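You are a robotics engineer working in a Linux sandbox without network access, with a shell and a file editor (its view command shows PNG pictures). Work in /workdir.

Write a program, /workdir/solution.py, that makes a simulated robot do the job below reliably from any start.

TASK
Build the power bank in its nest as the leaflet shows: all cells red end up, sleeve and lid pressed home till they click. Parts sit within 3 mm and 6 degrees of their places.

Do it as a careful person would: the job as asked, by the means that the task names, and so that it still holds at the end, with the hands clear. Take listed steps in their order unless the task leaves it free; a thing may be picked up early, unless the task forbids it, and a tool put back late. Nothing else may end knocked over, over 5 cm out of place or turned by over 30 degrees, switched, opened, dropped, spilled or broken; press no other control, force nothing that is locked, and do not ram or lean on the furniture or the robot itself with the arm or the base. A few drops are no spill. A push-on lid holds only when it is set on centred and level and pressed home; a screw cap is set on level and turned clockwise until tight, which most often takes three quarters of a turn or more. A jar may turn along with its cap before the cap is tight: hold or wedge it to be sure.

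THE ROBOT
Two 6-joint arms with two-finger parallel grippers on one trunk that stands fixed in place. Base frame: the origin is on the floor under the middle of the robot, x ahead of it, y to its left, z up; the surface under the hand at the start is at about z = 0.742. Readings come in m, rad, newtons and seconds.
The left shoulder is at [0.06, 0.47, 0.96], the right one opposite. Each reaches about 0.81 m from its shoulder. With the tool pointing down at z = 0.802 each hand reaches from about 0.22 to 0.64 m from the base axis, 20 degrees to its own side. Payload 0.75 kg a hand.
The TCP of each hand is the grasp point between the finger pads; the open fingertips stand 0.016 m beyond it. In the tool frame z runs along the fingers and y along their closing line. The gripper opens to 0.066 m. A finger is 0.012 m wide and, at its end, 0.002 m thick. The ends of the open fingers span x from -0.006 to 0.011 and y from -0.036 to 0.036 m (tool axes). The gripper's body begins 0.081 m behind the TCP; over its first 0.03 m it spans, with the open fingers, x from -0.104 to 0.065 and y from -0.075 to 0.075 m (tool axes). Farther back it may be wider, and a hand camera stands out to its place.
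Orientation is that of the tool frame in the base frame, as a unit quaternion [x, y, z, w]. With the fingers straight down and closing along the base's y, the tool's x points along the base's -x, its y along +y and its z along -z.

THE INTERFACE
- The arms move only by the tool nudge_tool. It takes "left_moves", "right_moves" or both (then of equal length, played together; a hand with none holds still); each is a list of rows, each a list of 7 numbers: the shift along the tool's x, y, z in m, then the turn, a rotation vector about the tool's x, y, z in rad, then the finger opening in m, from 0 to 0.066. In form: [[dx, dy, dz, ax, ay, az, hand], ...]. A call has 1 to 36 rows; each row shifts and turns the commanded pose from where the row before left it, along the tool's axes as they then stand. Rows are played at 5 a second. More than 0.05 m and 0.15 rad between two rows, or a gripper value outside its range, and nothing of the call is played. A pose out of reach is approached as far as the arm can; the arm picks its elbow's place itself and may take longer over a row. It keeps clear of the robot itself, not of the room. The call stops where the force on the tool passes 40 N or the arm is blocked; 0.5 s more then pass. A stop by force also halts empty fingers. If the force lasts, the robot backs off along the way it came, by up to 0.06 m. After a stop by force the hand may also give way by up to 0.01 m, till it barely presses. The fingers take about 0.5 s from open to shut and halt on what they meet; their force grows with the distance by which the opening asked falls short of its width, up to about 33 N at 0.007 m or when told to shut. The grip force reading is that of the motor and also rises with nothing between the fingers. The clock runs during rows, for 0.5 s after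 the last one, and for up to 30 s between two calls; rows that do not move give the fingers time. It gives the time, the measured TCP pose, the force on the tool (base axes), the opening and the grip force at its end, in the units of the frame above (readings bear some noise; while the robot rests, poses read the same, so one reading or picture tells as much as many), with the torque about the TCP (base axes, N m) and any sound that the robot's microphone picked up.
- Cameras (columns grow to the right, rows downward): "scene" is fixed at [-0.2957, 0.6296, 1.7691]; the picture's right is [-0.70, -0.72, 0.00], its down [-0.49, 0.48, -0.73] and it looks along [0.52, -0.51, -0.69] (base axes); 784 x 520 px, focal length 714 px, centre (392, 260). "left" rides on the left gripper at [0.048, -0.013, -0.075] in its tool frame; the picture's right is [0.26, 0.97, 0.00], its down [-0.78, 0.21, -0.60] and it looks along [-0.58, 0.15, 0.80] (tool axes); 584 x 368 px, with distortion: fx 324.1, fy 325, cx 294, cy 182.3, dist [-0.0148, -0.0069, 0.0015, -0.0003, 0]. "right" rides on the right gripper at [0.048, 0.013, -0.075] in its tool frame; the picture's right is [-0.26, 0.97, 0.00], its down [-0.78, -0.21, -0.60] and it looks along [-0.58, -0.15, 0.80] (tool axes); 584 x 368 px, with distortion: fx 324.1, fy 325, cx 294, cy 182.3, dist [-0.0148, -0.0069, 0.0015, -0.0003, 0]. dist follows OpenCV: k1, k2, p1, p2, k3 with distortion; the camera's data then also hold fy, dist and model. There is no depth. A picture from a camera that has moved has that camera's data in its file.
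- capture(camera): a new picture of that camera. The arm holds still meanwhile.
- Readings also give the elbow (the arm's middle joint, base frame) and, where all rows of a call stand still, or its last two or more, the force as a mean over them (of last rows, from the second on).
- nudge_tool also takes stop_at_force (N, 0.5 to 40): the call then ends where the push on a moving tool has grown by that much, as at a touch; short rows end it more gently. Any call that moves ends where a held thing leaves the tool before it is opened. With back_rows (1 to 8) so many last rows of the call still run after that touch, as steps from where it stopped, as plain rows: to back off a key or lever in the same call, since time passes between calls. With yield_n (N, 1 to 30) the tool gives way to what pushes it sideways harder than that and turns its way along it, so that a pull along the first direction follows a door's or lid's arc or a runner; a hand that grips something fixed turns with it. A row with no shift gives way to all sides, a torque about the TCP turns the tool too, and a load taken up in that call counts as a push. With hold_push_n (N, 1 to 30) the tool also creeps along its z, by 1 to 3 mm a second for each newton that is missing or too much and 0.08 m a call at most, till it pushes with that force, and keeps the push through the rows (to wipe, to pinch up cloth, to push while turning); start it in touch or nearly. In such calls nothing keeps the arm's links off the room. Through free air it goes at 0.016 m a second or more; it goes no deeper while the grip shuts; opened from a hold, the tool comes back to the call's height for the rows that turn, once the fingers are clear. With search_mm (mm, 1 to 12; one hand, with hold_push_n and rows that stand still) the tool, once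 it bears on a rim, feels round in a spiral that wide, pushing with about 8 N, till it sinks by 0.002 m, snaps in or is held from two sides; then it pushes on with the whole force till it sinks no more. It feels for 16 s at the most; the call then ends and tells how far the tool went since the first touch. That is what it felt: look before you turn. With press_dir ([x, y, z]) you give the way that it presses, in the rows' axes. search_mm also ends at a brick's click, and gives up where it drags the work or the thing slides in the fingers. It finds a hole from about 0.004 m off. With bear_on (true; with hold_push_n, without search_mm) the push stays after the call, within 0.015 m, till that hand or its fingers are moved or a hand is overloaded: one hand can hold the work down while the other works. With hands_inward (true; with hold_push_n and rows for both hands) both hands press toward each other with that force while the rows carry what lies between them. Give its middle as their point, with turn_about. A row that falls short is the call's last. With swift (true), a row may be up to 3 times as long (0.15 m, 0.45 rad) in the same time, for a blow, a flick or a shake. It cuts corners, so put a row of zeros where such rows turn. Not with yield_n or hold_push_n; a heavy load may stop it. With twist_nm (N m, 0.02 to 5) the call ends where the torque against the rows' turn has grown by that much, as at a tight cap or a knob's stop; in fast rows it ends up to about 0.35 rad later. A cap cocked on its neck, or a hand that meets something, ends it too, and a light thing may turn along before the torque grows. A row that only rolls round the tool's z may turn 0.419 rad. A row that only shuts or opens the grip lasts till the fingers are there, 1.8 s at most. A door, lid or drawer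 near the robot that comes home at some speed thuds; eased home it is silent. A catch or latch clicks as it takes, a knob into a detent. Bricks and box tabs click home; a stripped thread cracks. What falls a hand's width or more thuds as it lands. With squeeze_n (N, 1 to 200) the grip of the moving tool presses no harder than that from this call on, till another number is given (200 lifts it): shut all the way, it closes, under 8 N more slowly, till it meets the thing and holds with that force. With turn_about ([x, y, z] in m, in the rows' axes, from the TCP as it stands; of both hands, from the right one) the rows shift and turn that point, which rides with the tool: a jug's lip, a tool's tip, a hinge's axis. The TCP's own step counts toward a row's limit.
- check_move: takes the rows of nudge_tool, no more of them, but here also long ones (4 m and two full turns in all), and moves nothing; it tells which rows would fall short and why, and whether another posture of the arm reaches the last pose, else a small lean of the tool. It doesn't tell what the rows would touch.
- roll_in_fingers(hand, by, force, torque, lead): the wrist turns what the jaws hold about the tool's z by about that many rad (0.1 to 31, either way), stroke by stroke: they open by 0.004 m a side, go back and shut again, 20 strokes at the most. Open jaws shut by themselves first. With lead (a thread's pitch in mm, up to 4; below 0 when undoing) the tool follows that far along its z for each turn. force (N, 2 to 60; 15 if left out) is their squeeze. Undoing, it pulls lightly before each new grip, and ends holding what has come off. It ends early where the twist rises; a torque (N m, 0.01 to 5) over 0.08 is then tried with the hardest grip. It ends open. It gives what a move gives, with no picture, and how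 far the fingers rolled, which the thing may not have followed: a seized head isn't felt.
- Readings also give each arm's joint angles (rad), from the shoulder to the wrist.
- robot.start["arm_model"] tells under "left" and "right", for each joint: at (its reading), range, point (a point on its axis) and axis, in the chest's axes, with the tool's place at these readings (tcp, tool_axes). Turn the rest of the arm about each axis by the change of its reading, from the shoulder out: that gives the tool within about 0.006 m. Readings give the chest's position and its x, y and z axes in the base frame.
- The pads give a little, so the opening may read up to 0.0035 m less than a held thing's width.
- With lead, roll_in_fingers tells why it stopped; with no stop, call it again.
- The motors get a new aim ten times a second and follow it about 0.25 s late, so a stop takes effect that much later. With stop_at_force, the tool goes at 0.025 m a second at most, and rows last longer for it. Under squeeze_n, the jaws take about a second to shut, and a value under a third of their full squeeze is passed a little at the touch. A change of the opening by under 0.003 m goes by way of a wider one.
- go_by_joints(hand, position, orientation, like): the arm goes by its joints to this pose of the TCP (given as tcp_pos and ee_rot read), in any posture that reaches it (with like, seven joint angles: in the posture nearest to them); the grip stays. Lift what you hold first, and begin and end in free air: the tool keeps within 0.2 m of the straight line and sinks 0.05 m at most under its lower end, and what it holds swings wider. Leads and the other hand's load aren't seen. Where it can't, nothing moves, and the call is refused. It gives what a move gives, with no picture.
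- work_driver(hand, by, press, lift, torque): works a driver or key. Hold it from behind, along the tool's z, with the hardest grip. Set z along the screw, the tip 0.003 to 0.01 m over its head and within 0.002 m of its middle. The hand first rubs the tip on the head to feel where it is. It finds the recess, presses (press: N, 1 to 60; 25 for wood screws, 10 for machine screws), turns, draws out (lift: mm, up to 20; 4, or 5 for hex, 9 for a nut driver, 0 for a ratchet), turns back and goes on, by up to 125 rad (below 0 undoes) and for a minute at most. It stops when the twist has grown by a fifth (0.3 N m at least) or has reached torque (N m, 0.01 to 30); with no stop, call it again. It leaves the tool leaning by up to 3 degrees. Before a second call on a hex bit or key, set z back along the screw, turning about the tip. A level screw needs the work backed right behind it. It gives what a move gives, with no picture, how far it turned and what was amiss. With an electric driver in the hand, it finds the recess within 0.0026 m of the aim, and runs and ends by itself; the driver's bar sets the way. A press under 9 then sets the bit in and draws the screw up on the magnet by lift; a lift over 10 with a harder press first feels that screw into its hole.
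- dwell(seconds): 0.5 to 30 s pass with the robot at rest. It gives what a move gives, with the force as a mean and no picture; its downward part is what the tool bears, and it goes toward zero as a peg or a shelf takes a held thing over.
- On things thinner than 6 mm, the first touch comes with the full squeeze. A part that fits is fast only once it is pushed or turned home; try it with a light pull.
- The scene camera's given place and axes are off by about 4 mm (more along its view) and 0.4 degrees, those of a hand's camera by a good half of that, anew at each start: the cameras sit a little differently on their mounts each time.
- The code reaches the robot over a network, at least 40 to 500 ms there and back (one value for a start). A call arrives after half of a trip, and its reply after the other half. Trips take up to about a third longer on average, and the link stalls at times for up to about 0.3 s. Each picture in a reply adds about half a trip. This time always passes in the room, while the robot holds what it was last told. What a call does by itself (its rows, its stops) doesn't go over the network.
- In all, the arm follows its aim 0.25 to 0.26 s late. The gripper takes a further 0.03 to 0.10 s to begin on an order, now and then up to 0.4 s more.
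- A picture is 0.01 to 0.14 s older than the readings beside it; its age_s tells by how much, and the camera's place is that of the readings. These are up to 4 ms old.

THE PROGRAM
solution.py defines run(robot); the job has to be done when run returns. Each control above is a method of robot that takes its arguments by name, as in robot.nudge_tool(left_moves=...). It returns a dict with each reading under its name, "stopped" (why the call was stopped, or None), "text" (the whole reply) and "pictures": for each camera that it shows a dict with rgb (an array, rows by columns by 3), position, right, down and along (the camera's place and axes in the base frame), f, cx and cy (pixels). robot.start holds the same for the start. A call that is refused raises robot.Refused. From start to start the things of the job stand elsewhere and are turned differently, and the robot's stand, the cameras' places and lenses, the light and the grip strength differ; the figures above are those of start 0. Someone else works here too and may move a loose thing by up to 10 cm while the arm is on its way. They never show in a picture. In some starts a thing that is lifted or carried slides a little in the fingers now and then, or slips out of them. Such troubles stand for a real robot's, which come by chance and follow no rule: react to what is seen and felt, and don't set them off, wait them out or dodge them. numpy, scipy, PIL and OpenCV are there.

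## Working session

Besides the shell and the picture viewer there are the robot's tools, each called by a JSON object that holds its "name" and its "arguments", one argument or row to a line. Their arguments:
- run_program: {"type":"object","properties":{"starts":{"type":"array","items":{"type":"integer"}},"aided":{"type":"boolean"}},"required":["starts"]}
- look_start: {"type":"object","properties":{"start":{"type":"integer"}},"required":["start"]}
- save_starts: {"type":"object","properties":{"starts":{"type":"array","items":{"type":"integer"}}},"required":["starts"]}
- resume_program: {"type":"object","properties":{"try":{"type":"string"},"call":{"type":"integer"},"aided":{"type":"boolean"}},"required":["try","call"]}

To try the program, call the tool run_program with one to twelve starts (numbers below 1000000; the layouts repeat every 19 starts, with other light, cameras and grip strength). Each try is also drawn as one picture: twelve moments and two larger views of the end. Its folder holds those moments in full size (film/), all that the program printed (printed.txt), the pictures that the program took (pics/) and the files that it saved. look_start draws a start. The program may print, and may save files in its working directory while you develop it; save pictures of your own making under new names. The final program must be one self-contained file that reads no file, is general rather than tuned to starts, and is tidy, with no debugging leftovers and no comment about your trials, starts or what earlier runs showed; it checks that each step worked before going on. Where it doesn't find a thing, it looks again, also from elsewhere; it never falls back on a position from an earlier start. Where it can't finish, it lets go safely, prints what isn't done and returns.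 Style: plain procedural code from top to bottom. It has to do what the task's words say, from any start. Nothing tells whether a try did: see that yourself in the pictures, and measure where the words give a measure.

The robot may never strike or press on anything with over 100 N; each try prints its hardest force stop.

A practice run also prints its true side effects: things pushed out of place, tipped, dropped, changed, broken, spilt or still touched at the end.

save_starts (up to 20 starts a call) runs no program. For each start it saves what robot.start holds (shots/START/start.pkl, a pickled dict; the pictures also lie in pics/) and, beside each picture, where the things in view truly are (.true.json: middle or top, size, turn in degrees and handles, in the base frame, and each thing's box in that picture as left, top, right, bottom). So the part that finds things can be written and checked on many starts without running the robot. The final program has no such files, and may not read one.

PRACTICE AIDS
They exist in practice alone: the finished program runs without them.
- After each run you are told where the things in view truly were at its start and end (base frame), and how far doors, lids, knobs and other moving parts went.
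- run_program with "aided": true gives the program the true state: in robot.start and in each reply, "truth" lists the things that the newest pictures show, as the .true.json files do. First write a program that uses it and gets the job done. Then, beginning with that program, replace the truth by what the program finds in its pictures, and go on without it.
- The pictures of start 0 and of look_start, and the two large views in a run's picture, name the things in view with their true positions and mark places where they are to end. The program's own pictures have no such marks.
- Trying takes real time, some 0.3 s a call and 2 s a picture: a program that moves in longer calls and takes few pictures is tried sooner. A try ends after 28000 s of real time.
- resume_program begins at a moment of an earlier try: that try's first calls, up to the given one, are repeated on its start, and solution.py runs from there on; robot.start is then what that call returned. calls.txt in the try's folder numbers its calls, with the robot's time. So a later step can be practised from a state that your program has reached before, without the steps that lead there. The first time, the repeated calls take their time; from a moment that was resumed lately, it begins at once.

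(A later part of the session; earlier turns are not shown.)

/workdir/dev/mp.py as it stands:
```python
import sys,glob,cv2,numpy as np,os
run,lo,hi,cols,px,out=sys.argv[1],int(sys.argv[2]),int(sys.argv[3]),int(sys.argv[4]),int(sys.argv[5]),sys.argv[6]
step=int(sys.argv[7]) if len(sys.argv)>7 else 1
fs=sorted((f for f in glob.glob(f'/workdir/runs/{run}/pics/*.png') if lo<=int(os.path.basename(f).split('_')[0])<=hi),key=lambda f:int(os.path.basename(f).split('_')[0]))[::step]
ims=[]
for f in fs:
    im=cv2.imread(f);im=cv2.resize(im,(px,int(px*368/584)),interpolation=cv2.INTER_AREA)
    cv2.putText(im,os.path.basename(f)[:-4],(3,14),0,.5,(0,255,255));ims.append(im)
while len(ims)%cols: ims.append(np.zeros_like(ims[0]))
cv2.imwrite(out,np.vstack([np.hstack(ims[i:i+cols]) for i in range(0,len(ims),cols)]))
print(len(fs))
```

View /workdir/runs/089_start171/film.png

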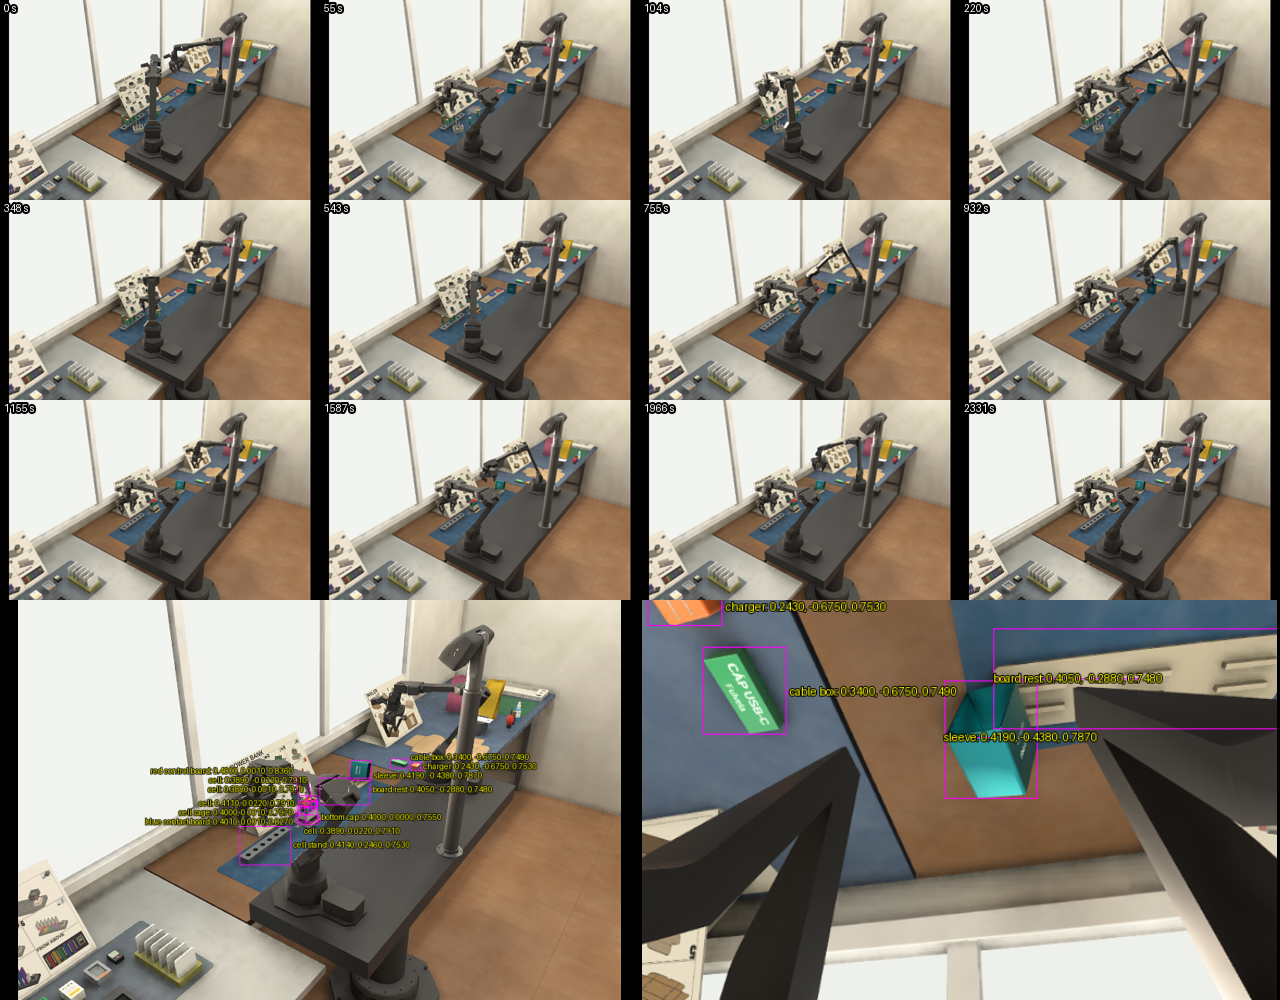

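View /workdir/runs/089_start172/film.png

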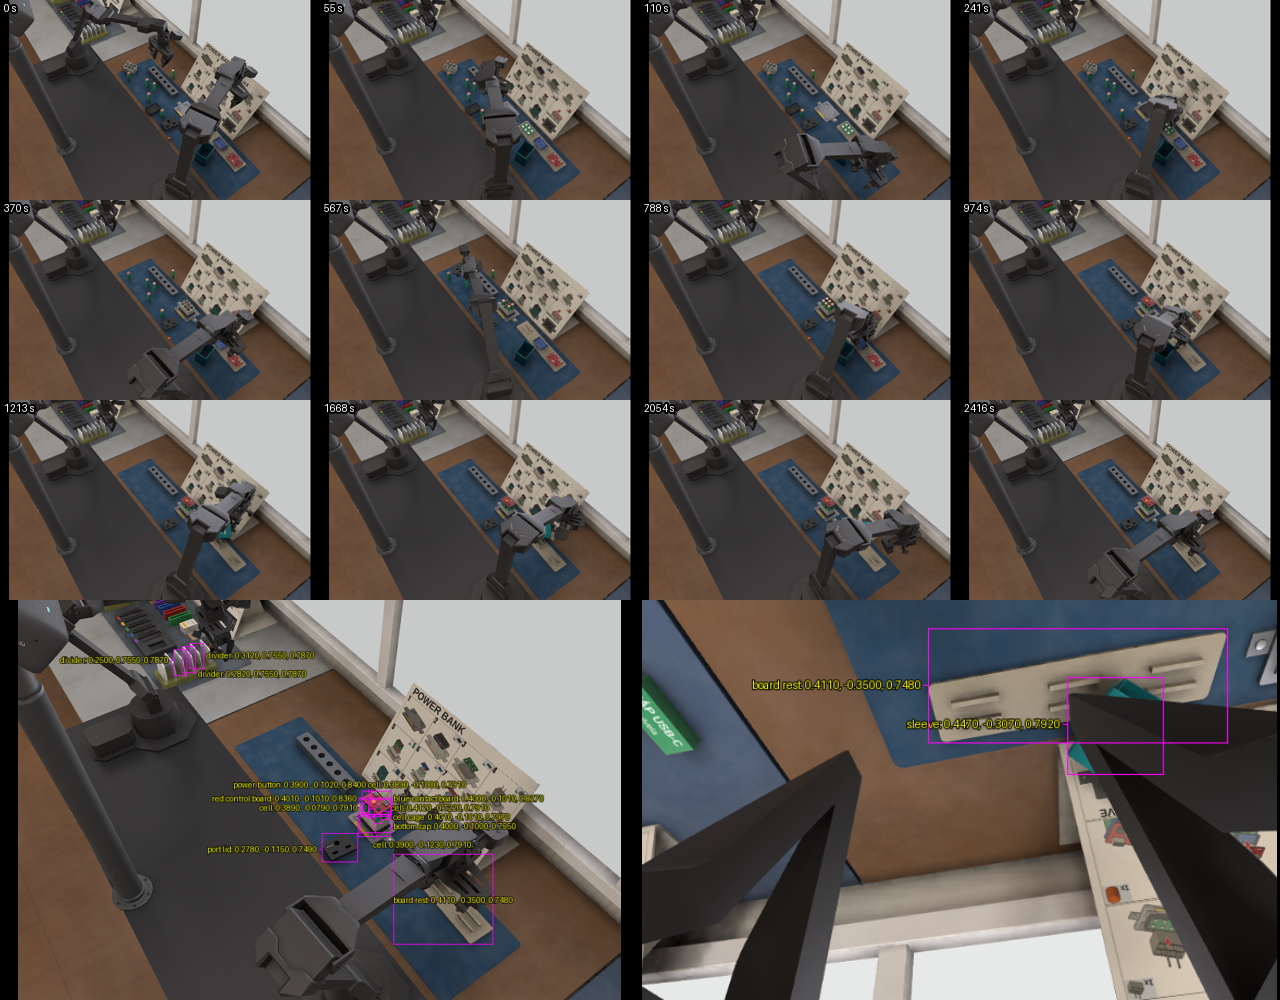

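```bash
cd /workdir; cat src/l_find.py; python dev/mp.py 089_start171 690 830 6 270 v/m1.png 1;python dev/mp.py 089_start172 730 880 6 270 v/m2.png 1
```

```text
# ----------------------------------------------------------------------------
# Finding things: rough poses from colours and outlines, then a fit of the shape.
# ----------------------------------------------------------------------------

WORK_AREA = np.array([(0.16, -0.66), (0.8, 0.58)])
LYING = resting(KINDS["cell"].form, about_y(np.pi / 2))
UNSEEN = 0.4
GRAZING = 0.3
COLOURS = {  # lowest and highest hue, saturation and value; black's value is told in that of the fingers
    "red": ((-20, 0.12, 0.2), (17, 1, 9)),
    "orange": ((12, 0.3, 0.45), (44, 1, 9)),
    "yellow": ((36, 0.25, 0.35), (66, 1, 9)),
    "green": ((120, 0.15, 0.08), (172, 1, 9)),
    "teal": ((168, 0.4, 0.04), (203, 1, 9)),
    "mat": ((198, 0.3, 0.12), (220, 0.85, 9)),
    "blue": ((214, 0.2, 0.3), (245, 1, 9)),
    "ground": ((-30, 0.25, 0.12), (330, 1, 9)),
    "dark": ((-30, 0, 0), (330, 0.28, 0.65)),
    "black": ((-30, 0, 0), (330, 0.25, 2.3)),
    "grey": ((-30, 0, 0.1), (330, 0.28, 9)),
    "pale": ((-30, 0, 0.4), (330, 0.28, 9)),
}


def ground(pitch):
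    xs, ys = (np.arange(low, high, pitch) for low, high in WORK_AREA.T)
    return np.array(np.meshgrid(xs, ys, TABLE, indexing="ij"))[..., 0].transpose(1, 2, 0)


PITCH = 10 * MM
GROUND = ground(PITCH)


def within_bounds(job, points, aside=0.6):
    """Whether points lie between the table's edge, which runs just before the mat, and the wall, and not
    at the next workplace."""
    x, y, edge = points[..., 0], points[..., 1], GROUND[np.argmax(job.mat.sum(axis=1) > 15), 0, 0] - 0.03
    return (x > edge) & (x < job.arms["left"].fence - 0.02) & (np.abs(y - job.named["leaflet"].pose[1, 3]) < aside)


def finger_tint(view):
    """The camera's colour cast, read off the black fingers."""
    pixels = project(view, apply(tool_pose(view.arm), cloud_on(view.jaws)))
    colours = sample(view.rgb, pixels[None, in_picture(view, pixels)])[0] + 1.0
    return np.median(colours / colours.mean(axis=1, keepdims=True), axis=0).astype("f4")


def colour_map(view, colour):
    """1 where the picture has this colour, 0 where it has not, and UNSEEN on the fingers and the border."""
    if colour not in view.colours:
        hsv = cv2.cvtColor(cv2.GaussianBlur(view.rgb, (0, 0), 0.6) / (255 * view.arm.tint), cv2.COLOR_RGB2HSV)
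        hsv[..., 0] = (hsv[..., 0] + 30) % 360 - 30
        fingers = np.zeros(hsv.shape[:2], "u1")
        for corners in view.jaws["solids"]:
            pixels = project(view, apply(view.pose @ inv(view.arm.mount), corners[corners[:, 2] > -60 * MM]))
            cv2.fillConvexPoly(fingers, cv2.convexHull(pixels.astype("i4")), 1)
        if colour == "black":
            hsv[..., 2] /= np.median(hsv[fingers > 0, 2])
        shares = np.where(fingers, UNSEEN, cv2.inRange(hsv, *np.array(COLOURS[colour], float)) / 255).astype("f4")
        shares[(0, -1), :] = shares[:, (0, -1)] = UNSEEN
        view.colours[colour] = shares
    return view.colours[colour]


def share_of(view, colour, points):
    """For each row of points, the share that has this colour."""
    return pick(colour_map(view, colour), project(view, points)).mean(axis=-1)


def in_range(view, thing, points):
    return np.linalg.norm(points - view.pose[:3, 3], axis=-1) < 0.45 + 2 * thing.form["radius"]


def laid_out(spots, points):
    """The points, turned and shifted for each of the spots (x, y, yaw)."""
    flat = (points[:, 0] + 1j * points[:, 1]) * np.exp(1j * spots[:, 2:]) + spots[:, :1] + 1j * spots[:, 1:2]
    return np.stack([flat.real, flat.imag, np.broadcast_to(points[:, 2], flat.shape)], axis=-1)


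def spots_round(spots, steps):
    return (spots[:, None] + np.array(list(itertools.product((-1, 0, 1), repeat=3))) * steps).reshape(-1, 3)


def colour_of(thing):
    return "black" if thing.fallen and thing.colour == "dark" else thing.colour


def colour_score(view, thing, stance, spots, samples=14):
    """The share of a thing that has its colour. A fallen one also has to stand out from what is round
    it, and must not be seen edge on, where any straight line would pass for it."""
    middle = thing.form["middle"]
    body = middle + 0.75 * (some_of(thing.cloud, samples) - middle)
    score = share_of(view, colour_of(thing), laid_out(spots, apply(stance, body)))
    if thing.fallen and thing.folds < ROUND:
        around = rim(0, 0, 2 * thing.form["high"][0] / MM + 24, thing.width / MM + 24, 12, thing.height / MM / 2)
        around = laid_out(spots, apply(stance, some_of(around[0][1][:, :3], 12)))
        score *= np.minimum(2.5 * (1 - share_of(view, colour_of(thing), around)), 1)
        origins, tips = np.moveaxis(laid_out(spots, apply(stance, np.array([middle, middle + UP]))), 1, 0)
        score *= np.abs((unit(view.pose[:3, 3] - origins) * (tips - origins)).sum(axis=1)) > GRAZING
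    for colour, points in thing.marks if stance[2, 2] > 0.5 else ():
        score *= np.minimum(2 * share_of(view, colour, laid_out(spots, apply(stance, points))), 1)
    return score


def outline_score(view, thing, stance, spots, slack):
    """How well the picture bears out the edges that show from above; for a fallen thing, from the camera's side."""
    toward = view.pose[:2, 3] - spots[:, :2]
    quarters = np.round((np.arctan2(toward[:, 1], toward[:, 0]) - spots[:, 2]) / (np.pi / 2)) % 4 * thing.fallen
    scores = np.zeros(len(spots))
    for quarter in np.unique(quarters):
        eye, own = apply(inv(stance), about_z(quarter * np.pi / 2) @ (0.5 * thing.fallen, 0, 2)), quarters == quarter
        rows = edges_seen_from(thing.form, eye)
        rows = some_of(rows[~hidden(thing.form, np.eye(4), eye, rows[:, :3])], 48)
        pixels = project(view, laid_out(spots[own], apply(stance, rows[:, :3])))
        tangents = project(view, laid_out(spots[own], apply(stance, rows[:, :3] + MM * rows[:, 3:6]))) - pixels
        layer = np.round(np.arctan2(tangents[..., 0], -tangents[..., 1]) * BEARINGS / (2 * np.pi)).astype(int)
        evidence = pick(evidence_maps(view, slack), pixels, BEARINGS + layer % BEARINGS)
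        scores[own] = evidence @ rows[:, 10] / (255 * rows[:, 10].sum())
    return scores


def best_apart(spots, scores, apart, count):
    """The best of the spots, no two of which are nearer to each other than `apart` on all axes."""
    best, scores = [], scores.copy()
    while len(best) < count and scores.max(initial=0) > 0:
        best.append(scores.argmax())
        away = spots - spots[best[-1]]
        scores[(np.abs(np.c_[away[:, :2], wrap(away[:, 2])]) < apart).all(axis=1)] = 0
    return best


def rough_poses(job, view, thing, stance, blinds, count):
    """Where things of this kind may stand in the picture, the likeliest first."""
    pitch = max(4 * MM, thing.form["radius"] / 10)
    turns = 2 * np.pi / (thing.folds if abs(stance[2, 2]) > 0.99 else 1 if thing.fallen else 2)
    steps = np.array([pitch, pitch, min(turns, max(pitch / thing.form["radius"] * 2, 10 * DEG))])
    middles = ground(pitch).reshape(-1, 3) * (1, 1, 0) + apply(stance, thing.form["middle"])
    near = pick(cv2.dilate(colour_map(view, colour_of(thing)), np.ones((7, 7))), project(view, middles)) > 0.5
    if thing.fallen:
        near &= within_bounds(job, middles)
    elif thing.kind == "stand" and job.named["leaflet"].pose is not None:
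        near &= within_bounds(job, middles, 0.45)
    middles = middles[near & in_range(view, thing, middles)]
    middles = middles[unhidden(view, middles, blinds)]
    yaws = np.arange(0, turns - 0.01, steps[2])
    spots = some_of(np.c_[np.repeat(middles[:, :2], len(yaws), axis=0), np.tile(yaws, len(middles))], 30000)
    for slack, keep in ((4, 60), (3, 30), (2, count)):
        scores = colour_score(view, thing, stance, spots)
        order = np.argsort(-scores)[:min(np.sum(scores > 0.45), 6000)]
        spots, scores = spots[order], scores[order] * outline_score(view, thing, stance, spots[order], slack)
        best = best_apart(spots, scores, (2.5 * pitch, 2.5 * pitch, 0.5), keep)
        found, steps = [(scores[k], level((*spots[k, :2], 0), spots[k, 2]) @ stance) for k in best], steps / 2
        spots = spots_round(spots[best], steps)
    return found


def end_over_end(T):
    return T @ pose(UP * 65 * MM, about_y(np.pi))


def red_end_seen(view, T, blinds):
    """Whether the top of a cell at T is its red end; None if the picture shows neither end well."""
    for is_top, end in ((True, T), (False, end_over_end(T))):
        points = apply(end, ring(0, 0, 12, 64.5)[0][1][:, :3])
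        facing = unit(view.pose[:3, 3] - points.mean(axis=0)) @ end[:3, 2]
        points = points[unhidden(view, points, blinds)]
        if facing > 0.38 and len(points) >= 6:
            red, green = (share_of(view, colour, points) for colour in ("red", "green"))
            return is_top if red > 0.3 else not is_top if green > 0.8 and red == 0 else None
    return None


def lies_flat(thing, T):
    """Whether a thing at T lies on the mat with one of its faces."""
    return np.abs(T[2, :3]).max() > np.cos(2 * DEG) and abs(lowest_of([(thing.form, T)]) - MAT) < MM


def at_rest(thing, T, shift, yaw):
    """What is known of a thing found at T: it rests on something, and one that is not upright may lean."""
    if thing.fallen:
        height, tilt = (1, 0.7) if lies_flat(thing, T) else (7, 8)
    else:
        height, tilt = (4, 4) if tilt_of(T) > 0.5 else (thing.foot[1] / MM, 0.5)
    return free_axes(thing, T, (shift, shift, height), tilt, yaw)


def keep_above_mat(job, thing):
    """Tells the filter that a thing's lowest corner is not below the mat."""
    for _ in range(3):
        corner = min(apply(thing.pose, thing.form["corners"]), key=lambda point: point[2])
        if corner[2] < MAT - MM:
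            row = np.zeros(len(job.spread))
            row[thing.slot:thing.slot + 6] = carried_to(thing.pose[:3, 3], corner)[2]
            doubt(job, thing, spread_of((0, 0, (MAT - corner[2]) / MM), 0))
            gain = job.spread @ row / (row @ job.spread @ row + (0.5 * MM) ** 2)
            correct(job, gain * (MAT - corner[2]))
            job.spread -= np.outer(gain, row @ job.spread)


def stances_of(job, thing):
    """The poses over the ground in which to look for a thing, in groups that are tried one after the
    other. A thing that fell may lie any way up, lean on something, or lie on top of something."""
    if not thing.fallen:
        return [[raised(stance, TABLE + thing.foot[0])] for stance in [np.eye(4)] + [LYING] * (thing.kind == "cell")]
    tops = [apply(other.pose, UP * other.height)[2] - MAT for other in job.things if other.built]
    floors = np.unique(np.round(np.r_[0, 1, np.array(tops) / (12 * MM)])) * 12 * MM + MAT
    eighths = range(-7 if thing.folds == 1 else 0, 9)
    turns = [(0, k) for k in eighths] + [(k, 0) for k in eighths if k % 8 and thing.folds < ROUND]
    return [[raised(resting(thing.form, turn(np.array([x, y, 0]) * np.pi / 8)), floor)
             for x, y in turns for floor in (floors if (x + y) % 4 == 0 else floors[:1])]]


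def first_fit(job, view, thing, T, blinds):
    """Fits a thing near a rough pose, whose distance is less sure than its direction."""
    thing.pose = T
    rows = errors_in_view(job, view.arm, thing)[:, :48]
    ray = unit(middle_of(thing) - view.pose[:3, 3])
    across = (np.eye(3) - np.outer(ray, ray)) @ carried_to(T[:3, 3], middle_of(thing))[:3]
    thing.pose = None
    spread = rows @ job.spread[:48, :48] @ rows.T + at_rest(thing, T, 60, 6) + spread_of(0.1, 0.1)
    spread = np.linalg.inv(np.linalg.inv(spread) + across.T @ across / (2 * MM + thing.form["radius"] / 30) ** 2)
    return locate(view, thing.form, T, spread, blinds)


def overlaps(job, thing, T):
    """Whether a thing at T would stand where another one is. One that fell may be in or on a built one."""
    middle = thing.form["middle"]
    core = apply(T, middle + 0.6 * (some_of(thing.cloud, 60) - middle))
    for other in known(job):
        local = apply(inv(pose_of(other)), core)
        inside = ((local > other.form["low"]) & (local < other.form["high"])).all(axis=1)
        holds = (other.kind, thing.kind) in (("stand", "cell"), ("nest", "cell"))
        if inside.mean() > 0.4 and not holds and not (thing.fallen and other.built and other.colour != thing.colour):
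            return True
    return False


def floats(job, thing, T):
    """Whether a thing at T would hang in the air."""
    return (lowest_of([(thing.form, T)]) > TABLE + 25 * MM
            and distance_to(thing.form, T, cloud_of(known(job))) > 10 * MM)


def ways_up(thing, T):
    """T, and for a fallen thing also T turned over in each way that keeps its outline."""
    if not thing.fallen or thing.kind == "cell":
        return [T]
    middle = pose(UP * thing.height / 2)
    poses = [T @ middle @ pose(R=turn(np.pi * axis)) @ inv(middle) for axis in np.eye(3)[:3 if thing.folds == 1 else 1]]
    return [T] + [raised(P, lowest_of([(thing.form, T)]) - lowest_of([(thing.form, P)])) for P in poses]


def free_seats(job, sort):
    """The seats that wait for a part of this sort, as offsets from what it is to sit on."""
    base, (x, y, z) = job.named[SEATS[sort][0]], SEATS[sort][1]
    if base.pose is None or base.width and not base.built:
        return []
    offsets = [pose(np.array([*xy, z]) * MM) for xy in (POCKETS if sort == "cell" else [(x, y)])]
    taken = [apply(inv(base.pose), thing.pose[:3, 3]) for thing in job.things if thing.built and thing.kind == sort]
    return [offset for offset in offsets if all(size(offset[:3, 3] - point) > 10 * MM for point in taken)]


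def proposals(job, view, thing):
    """Good fits of a thing in this picture, each with its rough pose; those that fall a little short are
    kept as hints. A fallen thing may also be in its seat; only its best fit is given, and rather a flat one."""
    blinds, fits = blinds_for(job, view), []
    plain = 0.62 if thing.height < 15 * MM and thing.folds < ROUND else 0.5
    for stances in stances_of(job, thing):
        rough = [(score + 0.1 * thing.fallen * lies_flat(thing, T), T)
                 for stance in stances for score, T in rough_poses(job, view, thing, stance, blinds, 4)
                 if score > 0.3 and not (thing.fallen and (floats(job, thing, T) or overlaps(job, thing, T)))]
        rough = sorted(rough, key=lambda option: -option[0])[:14]
        if thing.fallen:
            rough += [(0.3, job.named[SEATS[thing.kind][0]].pose @ offset) for offset in free_seats(job, thing.kind)]
        for score, T in [(score, P) for score, T in rough for P in ways_up(thing, T)]:
            good, whole = thing.good, 0.85 if thing.kind == "stand" else 0.6
            if thing.kind == "cell" and tilt_of(T) > 0.5:
                good, whole, T = 0.75, 0.9, end_over_end(T) if red_end_seen(view, T, blinds) == False else T
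            elif thing.fallen:
                good = max(good, 0.77 * (tilt_of(T) > 0.5)) - 0.1 * lies_flat(thing, T)
            fit = first_fit(job, view, thing, T, blinds)
            if not fit or overlaps(job, thing, fit.pose):
                continue
            if thing.fallen and colour_score(view, thing, fit.pose, np.zeros((1, 3)), 60) < plain:
                continue
            promise = fit.support - good + 0.15 * min(fit.shown - whole, 0)
            if fit.support > good and fit.shown > whole:
                fits.append((fit, T, thing))
            elif promise > (-0.05 if thing.kind == "stand" else -0.12) and fit.shown > 0.4:
                job.hints.append(Record(thing=thing, pose=fit.pose, promise=promise + score / 2))
        if fits:
            break
    fits.sort(key=lambda proposal: -proposal[0].evidence - 15 * lies_flat(thing, proposal[1]))
    return fits[:1] if thing.fallen else fits


def discover(job, view):
    """Looks in a picture for all things whose place is not known. Where two would fit, the better fit wins."""
    while True:
        missing = {thing.kind: thing for thing in job.things if thing.pose is None and thing.kind in KINDS}
        found = [proposal for thing in missing.values() for proposal in proposals(job, view, thing)]
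        if not found:
            return
        fit, T, thing = max(found, key=lambda proposal: proposal[0].support)
        believe(job, thing, T, at_rest(thing, T, 60, 30))
        absorb(job, view, thing, fit)
        thing.sightings, thing.ends_seen = [], int(thing.kind != "cell")
        note_sighting(job, view, thing)


def note_sighting(job, view, thing):
    """For a cell, each picture that shows one of its ends votes on which way round it is."""
    thing.sightings.append(unit(middle_of(thing) - view.pose[:3, 3]))
    thing.misses = 0
    right_way = red_end_seen(view, thing.pose, blinds_for(job, view, thing)) if thing.kind == "cell" else None
    thing.ends_seen += {True: 1, False: -1, None: 0}[right_way]
    if thing.ends_seen < 0:
        turn_ends(job, thing)
    if thing.fallen:
        keep_above_mat(job, thing)


def turn_ends(job, cell):
    believe(job, cell, end_over_end(cell.pose), free_axes(cell, cell.pose, 3, 4, 4))
    cell.ends_seen = 1


def find_leaflet(views):
    """The leaflet stands where, in all pictures, its margins look pale and unlike what shows just beyond them."""
    def margins(gap):
        along, heights = np.linspace(-190, 190, 14), np.linspace(15, 245, 9)
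        x, z = np.array([(x, gap) for x in along] + [(k * (211 - gap), z) for k in SIDES for z in heights]).T
        return np.c_[x, 0.572 * z - 96, z + 4.5] * MM + BARE_TABLE * UP

    def agreement(view, spots, gap):
        inside, outside = (project(view, laid_out(spots, margins(k * gap))) for k in SIDES)
        step = np.linalg.norm(sample(view.rgb, inside).astype("f4") - sample(view.rgb, outside), axis=-1)
        seen = pick(colour_map(view, "pale"), outside) != np.float32(UNSEEN)
        return (seen * (pick(colour_map(view, "pale"), inside) == 1) * np.minimum(step / 40, 1)).sum(axis=1)

    for view in views:
        view.pose = tool_pose(view.arm, view.joints) @ view.arm.mount
    steps = np.array([16 * MM, 16 * MM, 6 * DEG])
    spots = np.array([(x, y, yaw) for x, y, _ in ground(steps[0]).reshape(-1, 3) if x > 0.4
                      for yaw in np.arange(-132 * DEG, -47 * DEG, steps[2])])
    for gap in (12, 8, 5, 3):
        scores = sum(agreement(view, spots, gap) for view in views)
        best, steps = spots[best_apart(spots, scores, 1.5 * steps, 30)], steps / 2
        spots = spots_round(best, steps)
    return level((*best[0, :2], BARE_TABLE), best[0, 2])
43
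47
```

```bash
cd /workdir; cat src/m_search.py src/h_look.py; sed -n 120,200p dev/h2.py; cat dev/mk.sh dev/ck.py
```

```text
# ----------------------------------------------------------------------------
# Searching: where to point a camera, and what to conclude from what it shows.
# ----------------------------------------------------------------------------

FIRST_VIEWS = (  # the point looked at, heading and slant in degrees, and distance; for the left arm
    ((0.42, 0.10), -15, 33, 0.40), ((0.28, 0.08), -20, 18, 0.35), ((0.30, 0.34), 0, 15, 0.35),
    ((0.43, 0.34), 0, 28, 0.37), ((0.59, 0.32), 0, 42, 0.42), ((0.60, 0.10), -10, 48, 0.55))


def loose_things(job):
    return [thing for thing in known(job) if thing.width and not thing.holder and not thing.built]


def is_sure(thing):
    """A thing is surely there once it has been seen from two directions."""
    return thing.ends_seen > 0 and (np.array(thing.sightings) @ thing.sightings[0]).min() < np.cos(10 * DEG)


def lose(job, thing):
    """Forgets where a thing is; the search for it will begin there."""
    near = np.exp(-(np.linalg.norm((GROUND - middle_of(thing))[..., :2], axis=2) / 0.12) ** 2)
    job.unseen = np.maximum(job.unseen * (0.25 if thing.fallen or is_sure(thing) else 1), 0.1 + near)
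    job.mat &= near < 0.88
    thing.pose = thing.holder = None
    job.hints, job.followed = [], []


def unsettle(job, thing):
    """Has a thing looked for afresh from the side before anything relies on its place."""
    doubt(job, thing, free_axes(thing, thing.pose, (4, 4, 2), 3, 5))
    thing.sightings, thing.misses = thing.sightings[-1:], 0


def mistaken(job, view, thing, fit):
    """Whether the thing turned half round, or another of its colour and width, fits the picture better."""
    blinds, spread = blinds_for(job, view, thing), at_rest(thing, thing.pose, 1.5, 1.5)
    rivals = [locate(view, other.form, thing.pose @ level((0, 0, 0), yaw), spread, blinds)
              for other in job.things if (other.colour, other.width) == (thing.colour, thing.width) and not other.built
              for yaw in (0, np.pi)[other is thing:3 - min(other.folds, 2)]]
    return any(rival.support > fit.support + 0.06 for rival in filter(None, rivals))


def note_ground(job, view):
    """Keeps the maps of where bare mat is, and of where nobody has looked yet or something new lies."""
    points = GROUND.reshape(-1, 3)
    blinds = [(form, T, 4 * MM) for form, T, _ in blinds_for(job, view)]
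    away = np.linalg.norm(points - view.pose[:3, 3], axis=1)
    seen = unhidden(view, points, blinds) & (away < 0.5)
    bare = share_of(view, "mat", points[seen, None]) > 0.5
    job.unseen.flat[seen] = np.where(job.mat.flat[seen] & ~bare, 0.5, job.unseen.flat[seen] * away[seen] * 1.2)
    job.mat.flat[seen] = bare
    for thing in loose_things(job):
        if lies_flat(thing, thing.pose):
            job.mat.flat[hidden(thing.form, thing.pose, middle_of(thing) + 3 * UP, points, 8 * MM)] = True


def take_stock(job, arm):
    """One picture of the table: confirms things, forgets those that are not there, and finds new ones."""
    things = [thing for thing in known(job) if thing.kind in ("nest", "stand")] + loose_things(job)
    view = look(job, arm, things)
    for thing in things:
        fit = view.fits[thing.name]
        if fit and fit.shown > 0.6 and in_range(view, thing, middle_of(thing)):
            has_rivals = thing.width and thing.folds < ROUND and not is_lying(thing)
            if fit.counts and has_rivals and mistaken(job, view, thing, fit):
                thing.misses = 2
            elif fit.counts and fit.support > thing.good - 0.1:
                note_sighting(job, view, thing)
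            elif fit.shown > 0.8 and not fit.counts and not thing.built:
                thing.misses += 1
        if thing.misses >= min(len(thing.sightings), 2):
            lose(job, thing)
    discover(job, view)
    note_ground(job, view)
    return view


def camera_toward(target, heading, slant, distance):
    """A camera pose that shows the target in the part of the picture that the fingers leave free."""
    ray = about_z(heading) @ about_y(np.pi - slant) @ UP
    return pose(target - distance * ray, about_z(heading) @ about_y(np.pi - slant - 17 * DEG) @ about_z(np.pi / 2))


def face(job, target, distance, thing=None):
    """Takes a free hand to where its camera sees the target, from a direction not yet tried and, if
    there is one, with nothing in the line of sight; gives its arm."""
    cameras = np.array([camera_toward(target, heading * DEG, slant * DEG, distance * farther)
                        for heading in range(0, 360, 20) for slant in (8, 22, 36, 50) for farther in (1, 1.3)])
    rays = unit(target - cameras[:, :3, 3])
    shunned = [ray for point, ray in job.faced[-30:] if size(point - target) < 0.04]
    shunned += thing.sightings if thing else []
    costs = sum(3 * np.exp((rays @ ray - 1) / 0.03) for ray in shunned) + np.tile((0, 1), len(rays) // 2)
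    if thing and (not thing.ends_seen or is_lying(thing) and thing.folds < ROUND):
        costs = costs + 5 * (np.abs(rays @ thing.pose[:3, 2]) < 0.5)
    options = []
    for arm in job.arms.values():
        tools = cameras @ inv(arm.mount)
        effort = 0.3 * np.linalg.norm(motor_angles(arm, tools) - arm.joints, axis=1) + posture_cost(arm, tools)
        options += [(cost, arm, tool, ray) for cost, tool, ray in zip(costs + effort, tools, rays)
                    if np.isfinite(cost) and not load_of(job, arm)]
    cloud, others = cloud_of(known(job)), [other for other in known(job) if other is not thing]
    options.sort(key=lambda option: option[0])
    for blinds, (_, arm, tool, ray) in itertools.product([others, []] if thing else [others], options):
        eye = (tool @ arm.mount)[:3, 3]
        if (not any(hidden(other.form, pose_of(other), eye, target[None] - 12 * MM * ray, 3 * MM) for other in blinds)
                and room_at(job, arm, motor_angles(arm, tool), cloud) > 25 * MM):
            job.faced.append((target, ray))
            arm.opening = WIDE_OPEN
            travel(job, arm, tool)
            return arm
    return None


def least_seen(job):
    """The patch of open table that most needs a look; on or near the mat, and rather where no mat showed."""
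    points = GROUND.reshape(-1, 3)
    for thing in known(job):
        job.unseen.flat[hidden(thing.form, pose_of(thing), middle_of(thing) + 3 * UP, points, 4 * MM)] = 0
    beside_mat = cv2.distanceTransform(np.uint8(~job.mat), cv2.DIST_L2, 3) * PITCH
    aside = np.maximum(np.abs(GROUND[..., 1] - job.named["leaflet"].pose[1, 3]) - 0.4, 0)
    need = job.unseen ** 2 * (3 - 2 * job.mat) / (1 + (beside_mat / 0.06) ** 2 + (aside / 0.04) ** 2)
    inside = within_bounds(job, GROUND)
    return points[(cv2.GaussianBlur(need * inside, (0, 0), 2) * inside).argmax()]


def best_hint(job):
    """The most promising near miss of a thing that is still missing; each place is looked at twice at most."""
    missing = {thing.kind for thing in job.things if thing.pose is None}
    hints = [hint for hint in job.hints
             if hint.thing.kind in missing and within_bounds(job, hint.pose[:3, 3])
             and sum(size(point - hint.pose[:3, 3]) < 0.04 for point in job.followed) < 2
             and not overlaps(job, hint.thing, hint.pose)]
    return max(hints, key=lambda hint: hint.promise + (hint.thing.kind == "stand"), default=None)


def look_at(job, target, distance, thing=None):
    with contextlib.suppress(Trouble):
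        arm = face(job, target, distance, thing)
        if arm:
            take_stock(job, arm)


def search(job, most=40):
    """Looks round till every thing has been found and seen from two sides, with so many pictures at most.
    A part that stays missing is taken to have fallen. The cell stand is only in the way, so it is looked
    for only where there is a hint of it."""
    for count in range(most):
        for thing in job.things:
            thing.fallen |= count == 14 and thing.pose is None and thing.width > 0
        thing = next((thing for thing in known(job) if thing.kind in KINDS and not is_sure(thing)), None)
        missing, hint = any(thing.pose is None for thing in job.things if thing.kind != "stand"), best_hint(job)
        if hint and (hint.thing.kind == "stand" or not thing and count % 3 < 2):
            job.followed.append(hint.pose[:3, 3])
            look_at(job, apply(hint.pose, hint.thing.form["middle"]), 0.17 + hint.thing.form["radius"])
        elif thing:
            sightings = len(thing.sightings)
            look_at(job, middle_of(thing), 0.17 + thing.form["radius"], thing)
            if thing.pose is not None and len(thing.sightings) == sightings:
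                thing.misses += 0.5
                if thing.misses >= 1.5:
                    lose(job, thing)
        elif missing:
            target = least_seen(job)
            look_at(job, target + 5 * MM * UP, 0.28)
            job.unseen[np.linalg.norm(GROUND - target, axis=2) < 0.04] *= 0.5
        else:
            return


def survey(job):
    """A first look from high above the near edge of the table, where nothing tall can be in the way."""
    views = []
    for arm, side in zip(job.arms.values(), SIDES):
        for (x, y), heading, slant, distance in FIRST_VIEWS:
            camera = camera_toward(np.array([x, side * y, TABLE]), side * heading * DEG, slant * DEG, distance)
            with contextlib.suppress(Trouble):
                travel(job, arm, camera @ inv(arm.mount))
            views.append(take_stock(job, arm))
            views[-1].evidence, views[-1].colours = {}, {}
    leaflet, T = job.named["leaflet"], find_leaflet(views)
    for thing in known(job):
        if hidden(leaflet.form, T, views[-1].pose[:3, 3], middle_of(thing)[None], -10 * MM) and not is_sure(thing):
            lose(job, thing)
    for arm in job.arms.values():
        arm.fence = T[0, 3] + 75 * MM
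    if job.named["nest"].pose is None:
        believe(job, leaflet, T, spread_of(0, 0))
    else:
        believe_on(job, leaflet, job.named["nest"], inv(job.named["nest"].pose) @ T, spread_of(0, 0))
# ----------------------------------------------------------------------------
# Looking: every picture keeps the things in it, and the arm's errors, up to date.
# ----------------------------------------------------------------------------

def known(job):
    return [thing for thing in job.things if thing.pose is not None]


def middle_of(thing):
    return apply(pose_of(thing), thing.form["middle"])


def blinds_for(job, view, thing=None):
    """What may hide a thing in this view: the fingers and all other things."""
    jaws = (view.jaws, view.pose @ inv(view.arm.mount), MM)
    return [jaws] + [(other.form, pose_of(other), 0.3 * MM) for other in known(job) if other is not thing]


def take_view(job, arm):
    view = view_of(job.robot.capture(camera=arm.hand)["pictures"][arm.hand])
    set_joints(job, arm, joints_near(arm.hand, arm.joints, view.stated @ inv(arm.stated_mount), 1e-4))
    view.arm, view.joints, view.pose, view.fits = arm, arm.joints, tool_pose(arm) @ arm.mount, {}
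    view.jaws = jaws_shape(round(arm.gap / MM))
    return view


def track(job, view, thing, blinds, leeway=0):
    """Fits a thing where it is expected. A fit that counts goes into the filter."""
    rows = errors_in_view(job, view.arm, thing)
    spread = 2 * rows @ job.spread @ rows.T + spread_of(0.3, 0.2)
    fit = locate(view, thing.form, pose_of(thing), spread, blinds)
    if fit:
        vague = np.trace(spread[:3, :3]) > (12 * MM) ** 2
        support, shown = (thing.good, 0.6) if vague else (thing.fair, 0.15)
        fit.counts = fit.support + leeway > support and fit.shown > shown
        if fit.counts:
            absorb(job, view, thing, fit)
    return fit


def look(job, arm, things):
    view = take_view(job, arm)
    for thing in things:
        if thing.pose is not None:
            view.fits[thing.name] = track(job, view, thing, blinds_for(job, view, thing))
    return view


def confirmed(view, thing):
    fit = view.fits.get(thing.name)
    return bool(fit) and fit.counts
    keep=[(t.form,t.cloud) for t in job.things]
    for t in job.things: t.form=t.cloud=None
    pickle.dump(job,open(f'ck_{r.n:04d}.pkl','wb'))
    for t,k in zip(job.things,keep): t.form,t.cloud=k
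    job.robot=r;job.reply=rep
def restore(robot):
    import base64,zlib
    job=pickle.loads(zlib.decompress(base64.b85decode(STATE)));job.robot=Counted(robot,STATE_N);vars(job).setdefault('pops',0)
    for t in job.things:
        vars(t).update(vars(KINDS.get(t.kind) or kind(leaflet_shape(),'pale')))
        for k,x in dict(fallen=False,lay=False,ends_seen=1).items(): vars(t).setdefault(k,x)
    return job
def begin(robot):
    JOB.append(_begin(Counted(robot)));return JOB[0]
_run=run
def run(robot):
    try:
        if STATE:
            job=restore(robot);JOB.append(job);sl=job.named['sleeve']
            if sl.built and not hasattr(sl,'seat'): sl.built=False;sl.seat=seats_for(job,'sleeve')[0];sl.built=True
            left=build(job);finish(job);print('left',left)
        else: _run(robot)
    except Exception: print(traceback.format_exc()[-900:])
    finally:
        job=JOB[0];print(' '.join(SUM),'| calls',job.robot.n,'views',len(VIEWS),'cpu %.0f'%time.process_time(),'MB',__import__('resource').getrusage(0).ru_maxrss//1024);job.robot=None;job.reply=None
        pickle.dump((job,LOG,VIEWS),open('log.pkl','wb'))
#!/bin/bash
cd /workdir
python - "$@" <<'P'
import glob,sys,ast
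s='\n\n\n'.join(open(f).read().strip('\n') for f in sorted(glob.glob('src/*.py'))+sys.argv[1:])+'\n'
ast.parse(s);open('solution.py','w').write(s)
P
import sys,glob,base64,zlib,os
f=sorted(glob.glob(f'/workdir/runs/{sys.argv[1]}*/ck_*{sys.argv[2]}*.pkl'))[-1];n=int(os.path.basename(f)[3:7])
open('/workdir/dev/state.py','w').write(f'STATE={base64.b85encode(zlib.compress(open(f,"rb").read()))!r}\nSTATE_N={n}\n');print(f,n)
```

View /workdir/v/m1.png

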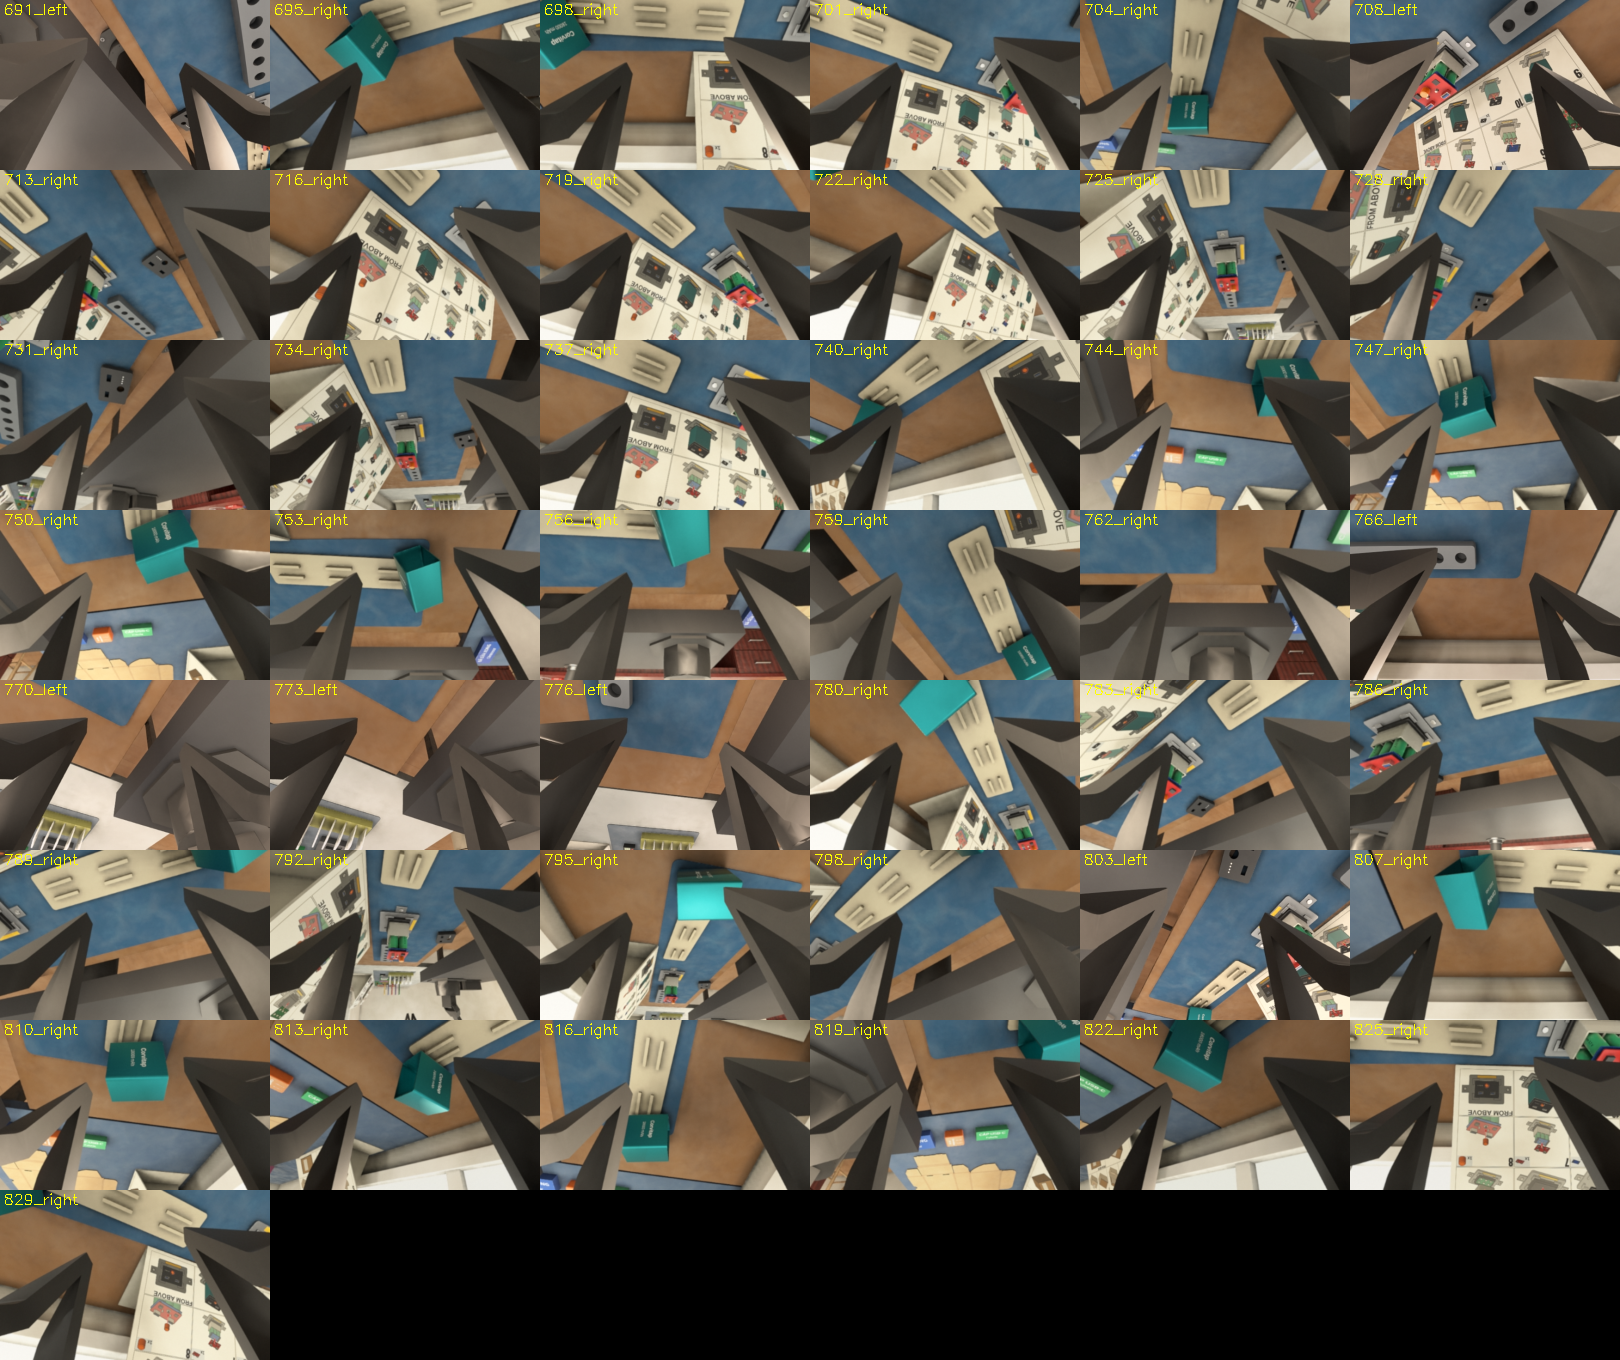

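View /workdir/v/m2.png

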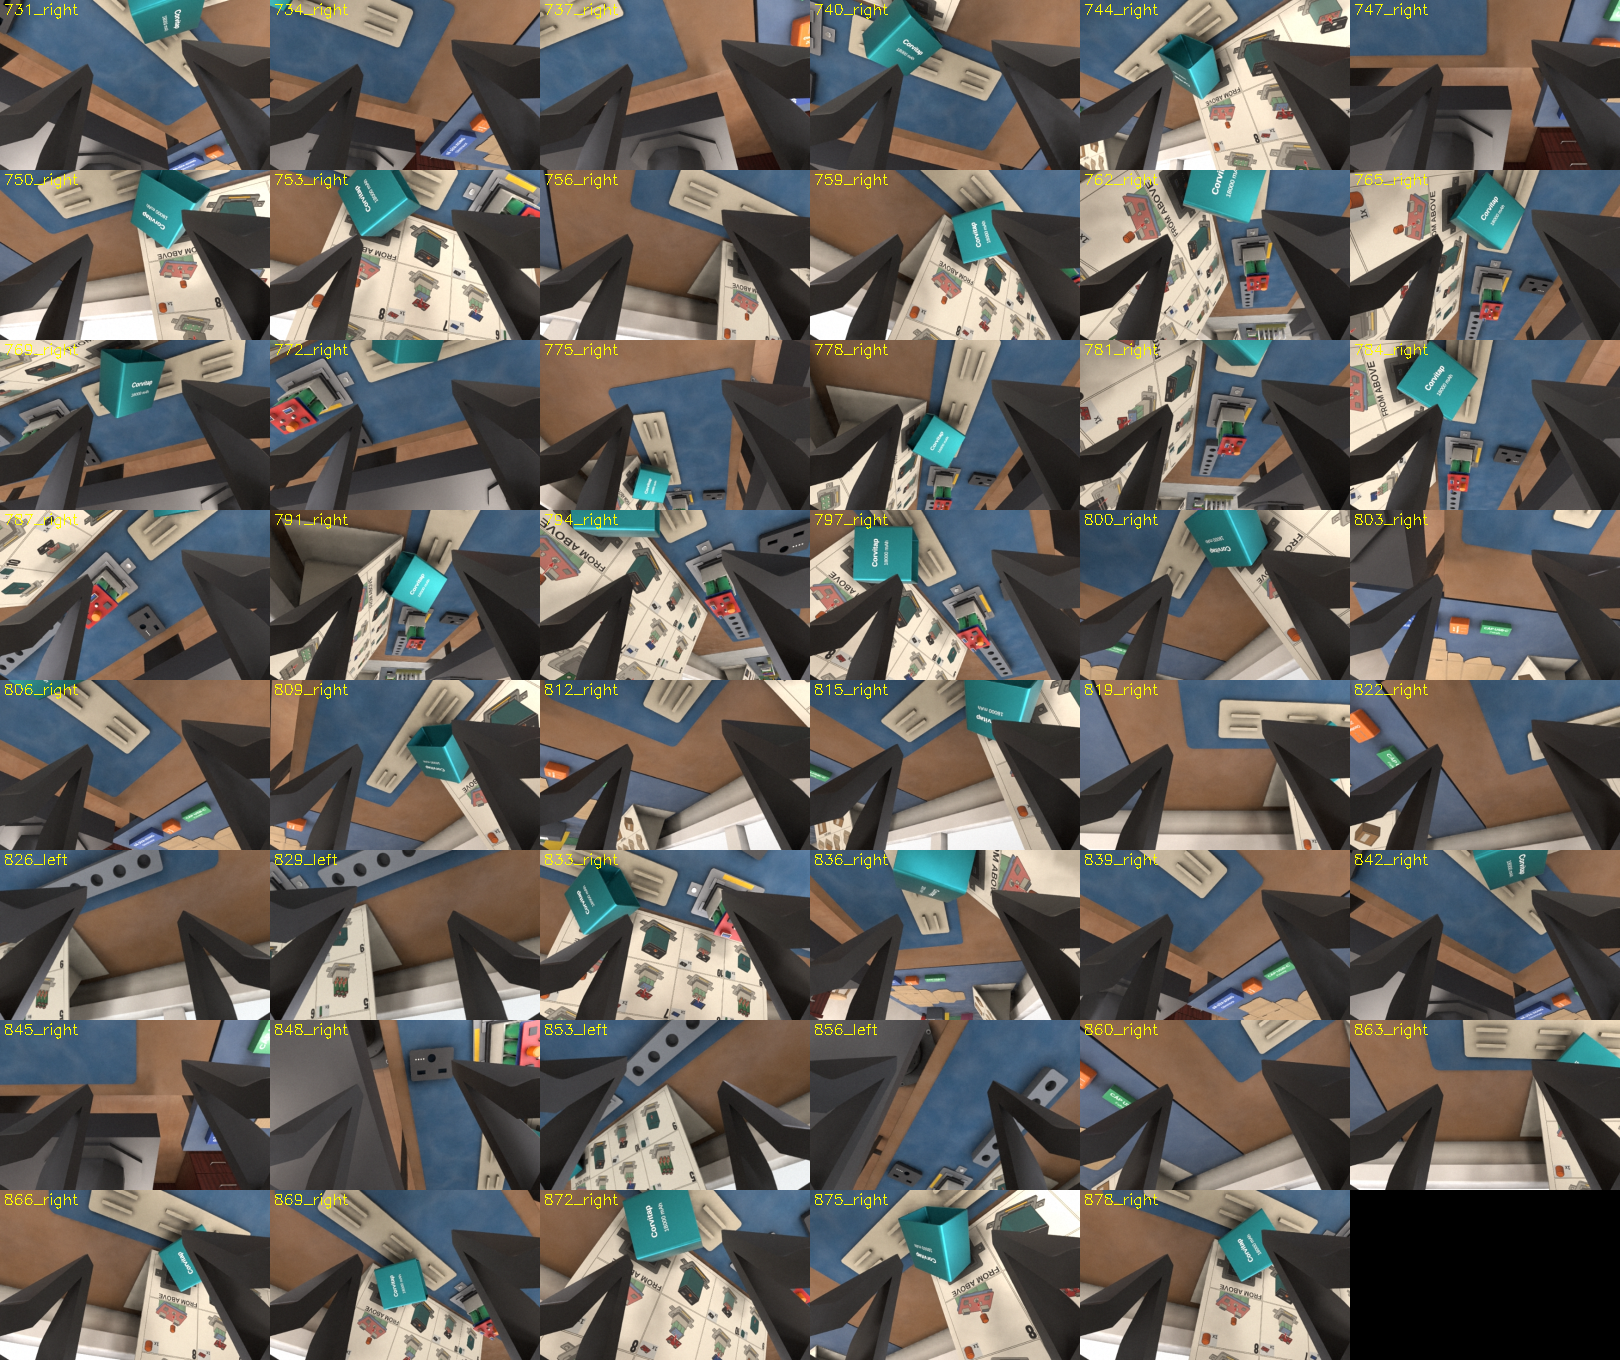

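{"name": "save_starts", "arguments": {
  "starts": [171,172]
}}

```text
shots/171: start.pkl, pics/000_scene.true.json, pics/000_right.true.json, pics/000_left.true.json
shots/172: start.pkl, pics/000_scene.true.json, pics/000_right.true.json, pics/000_left.true.json
```

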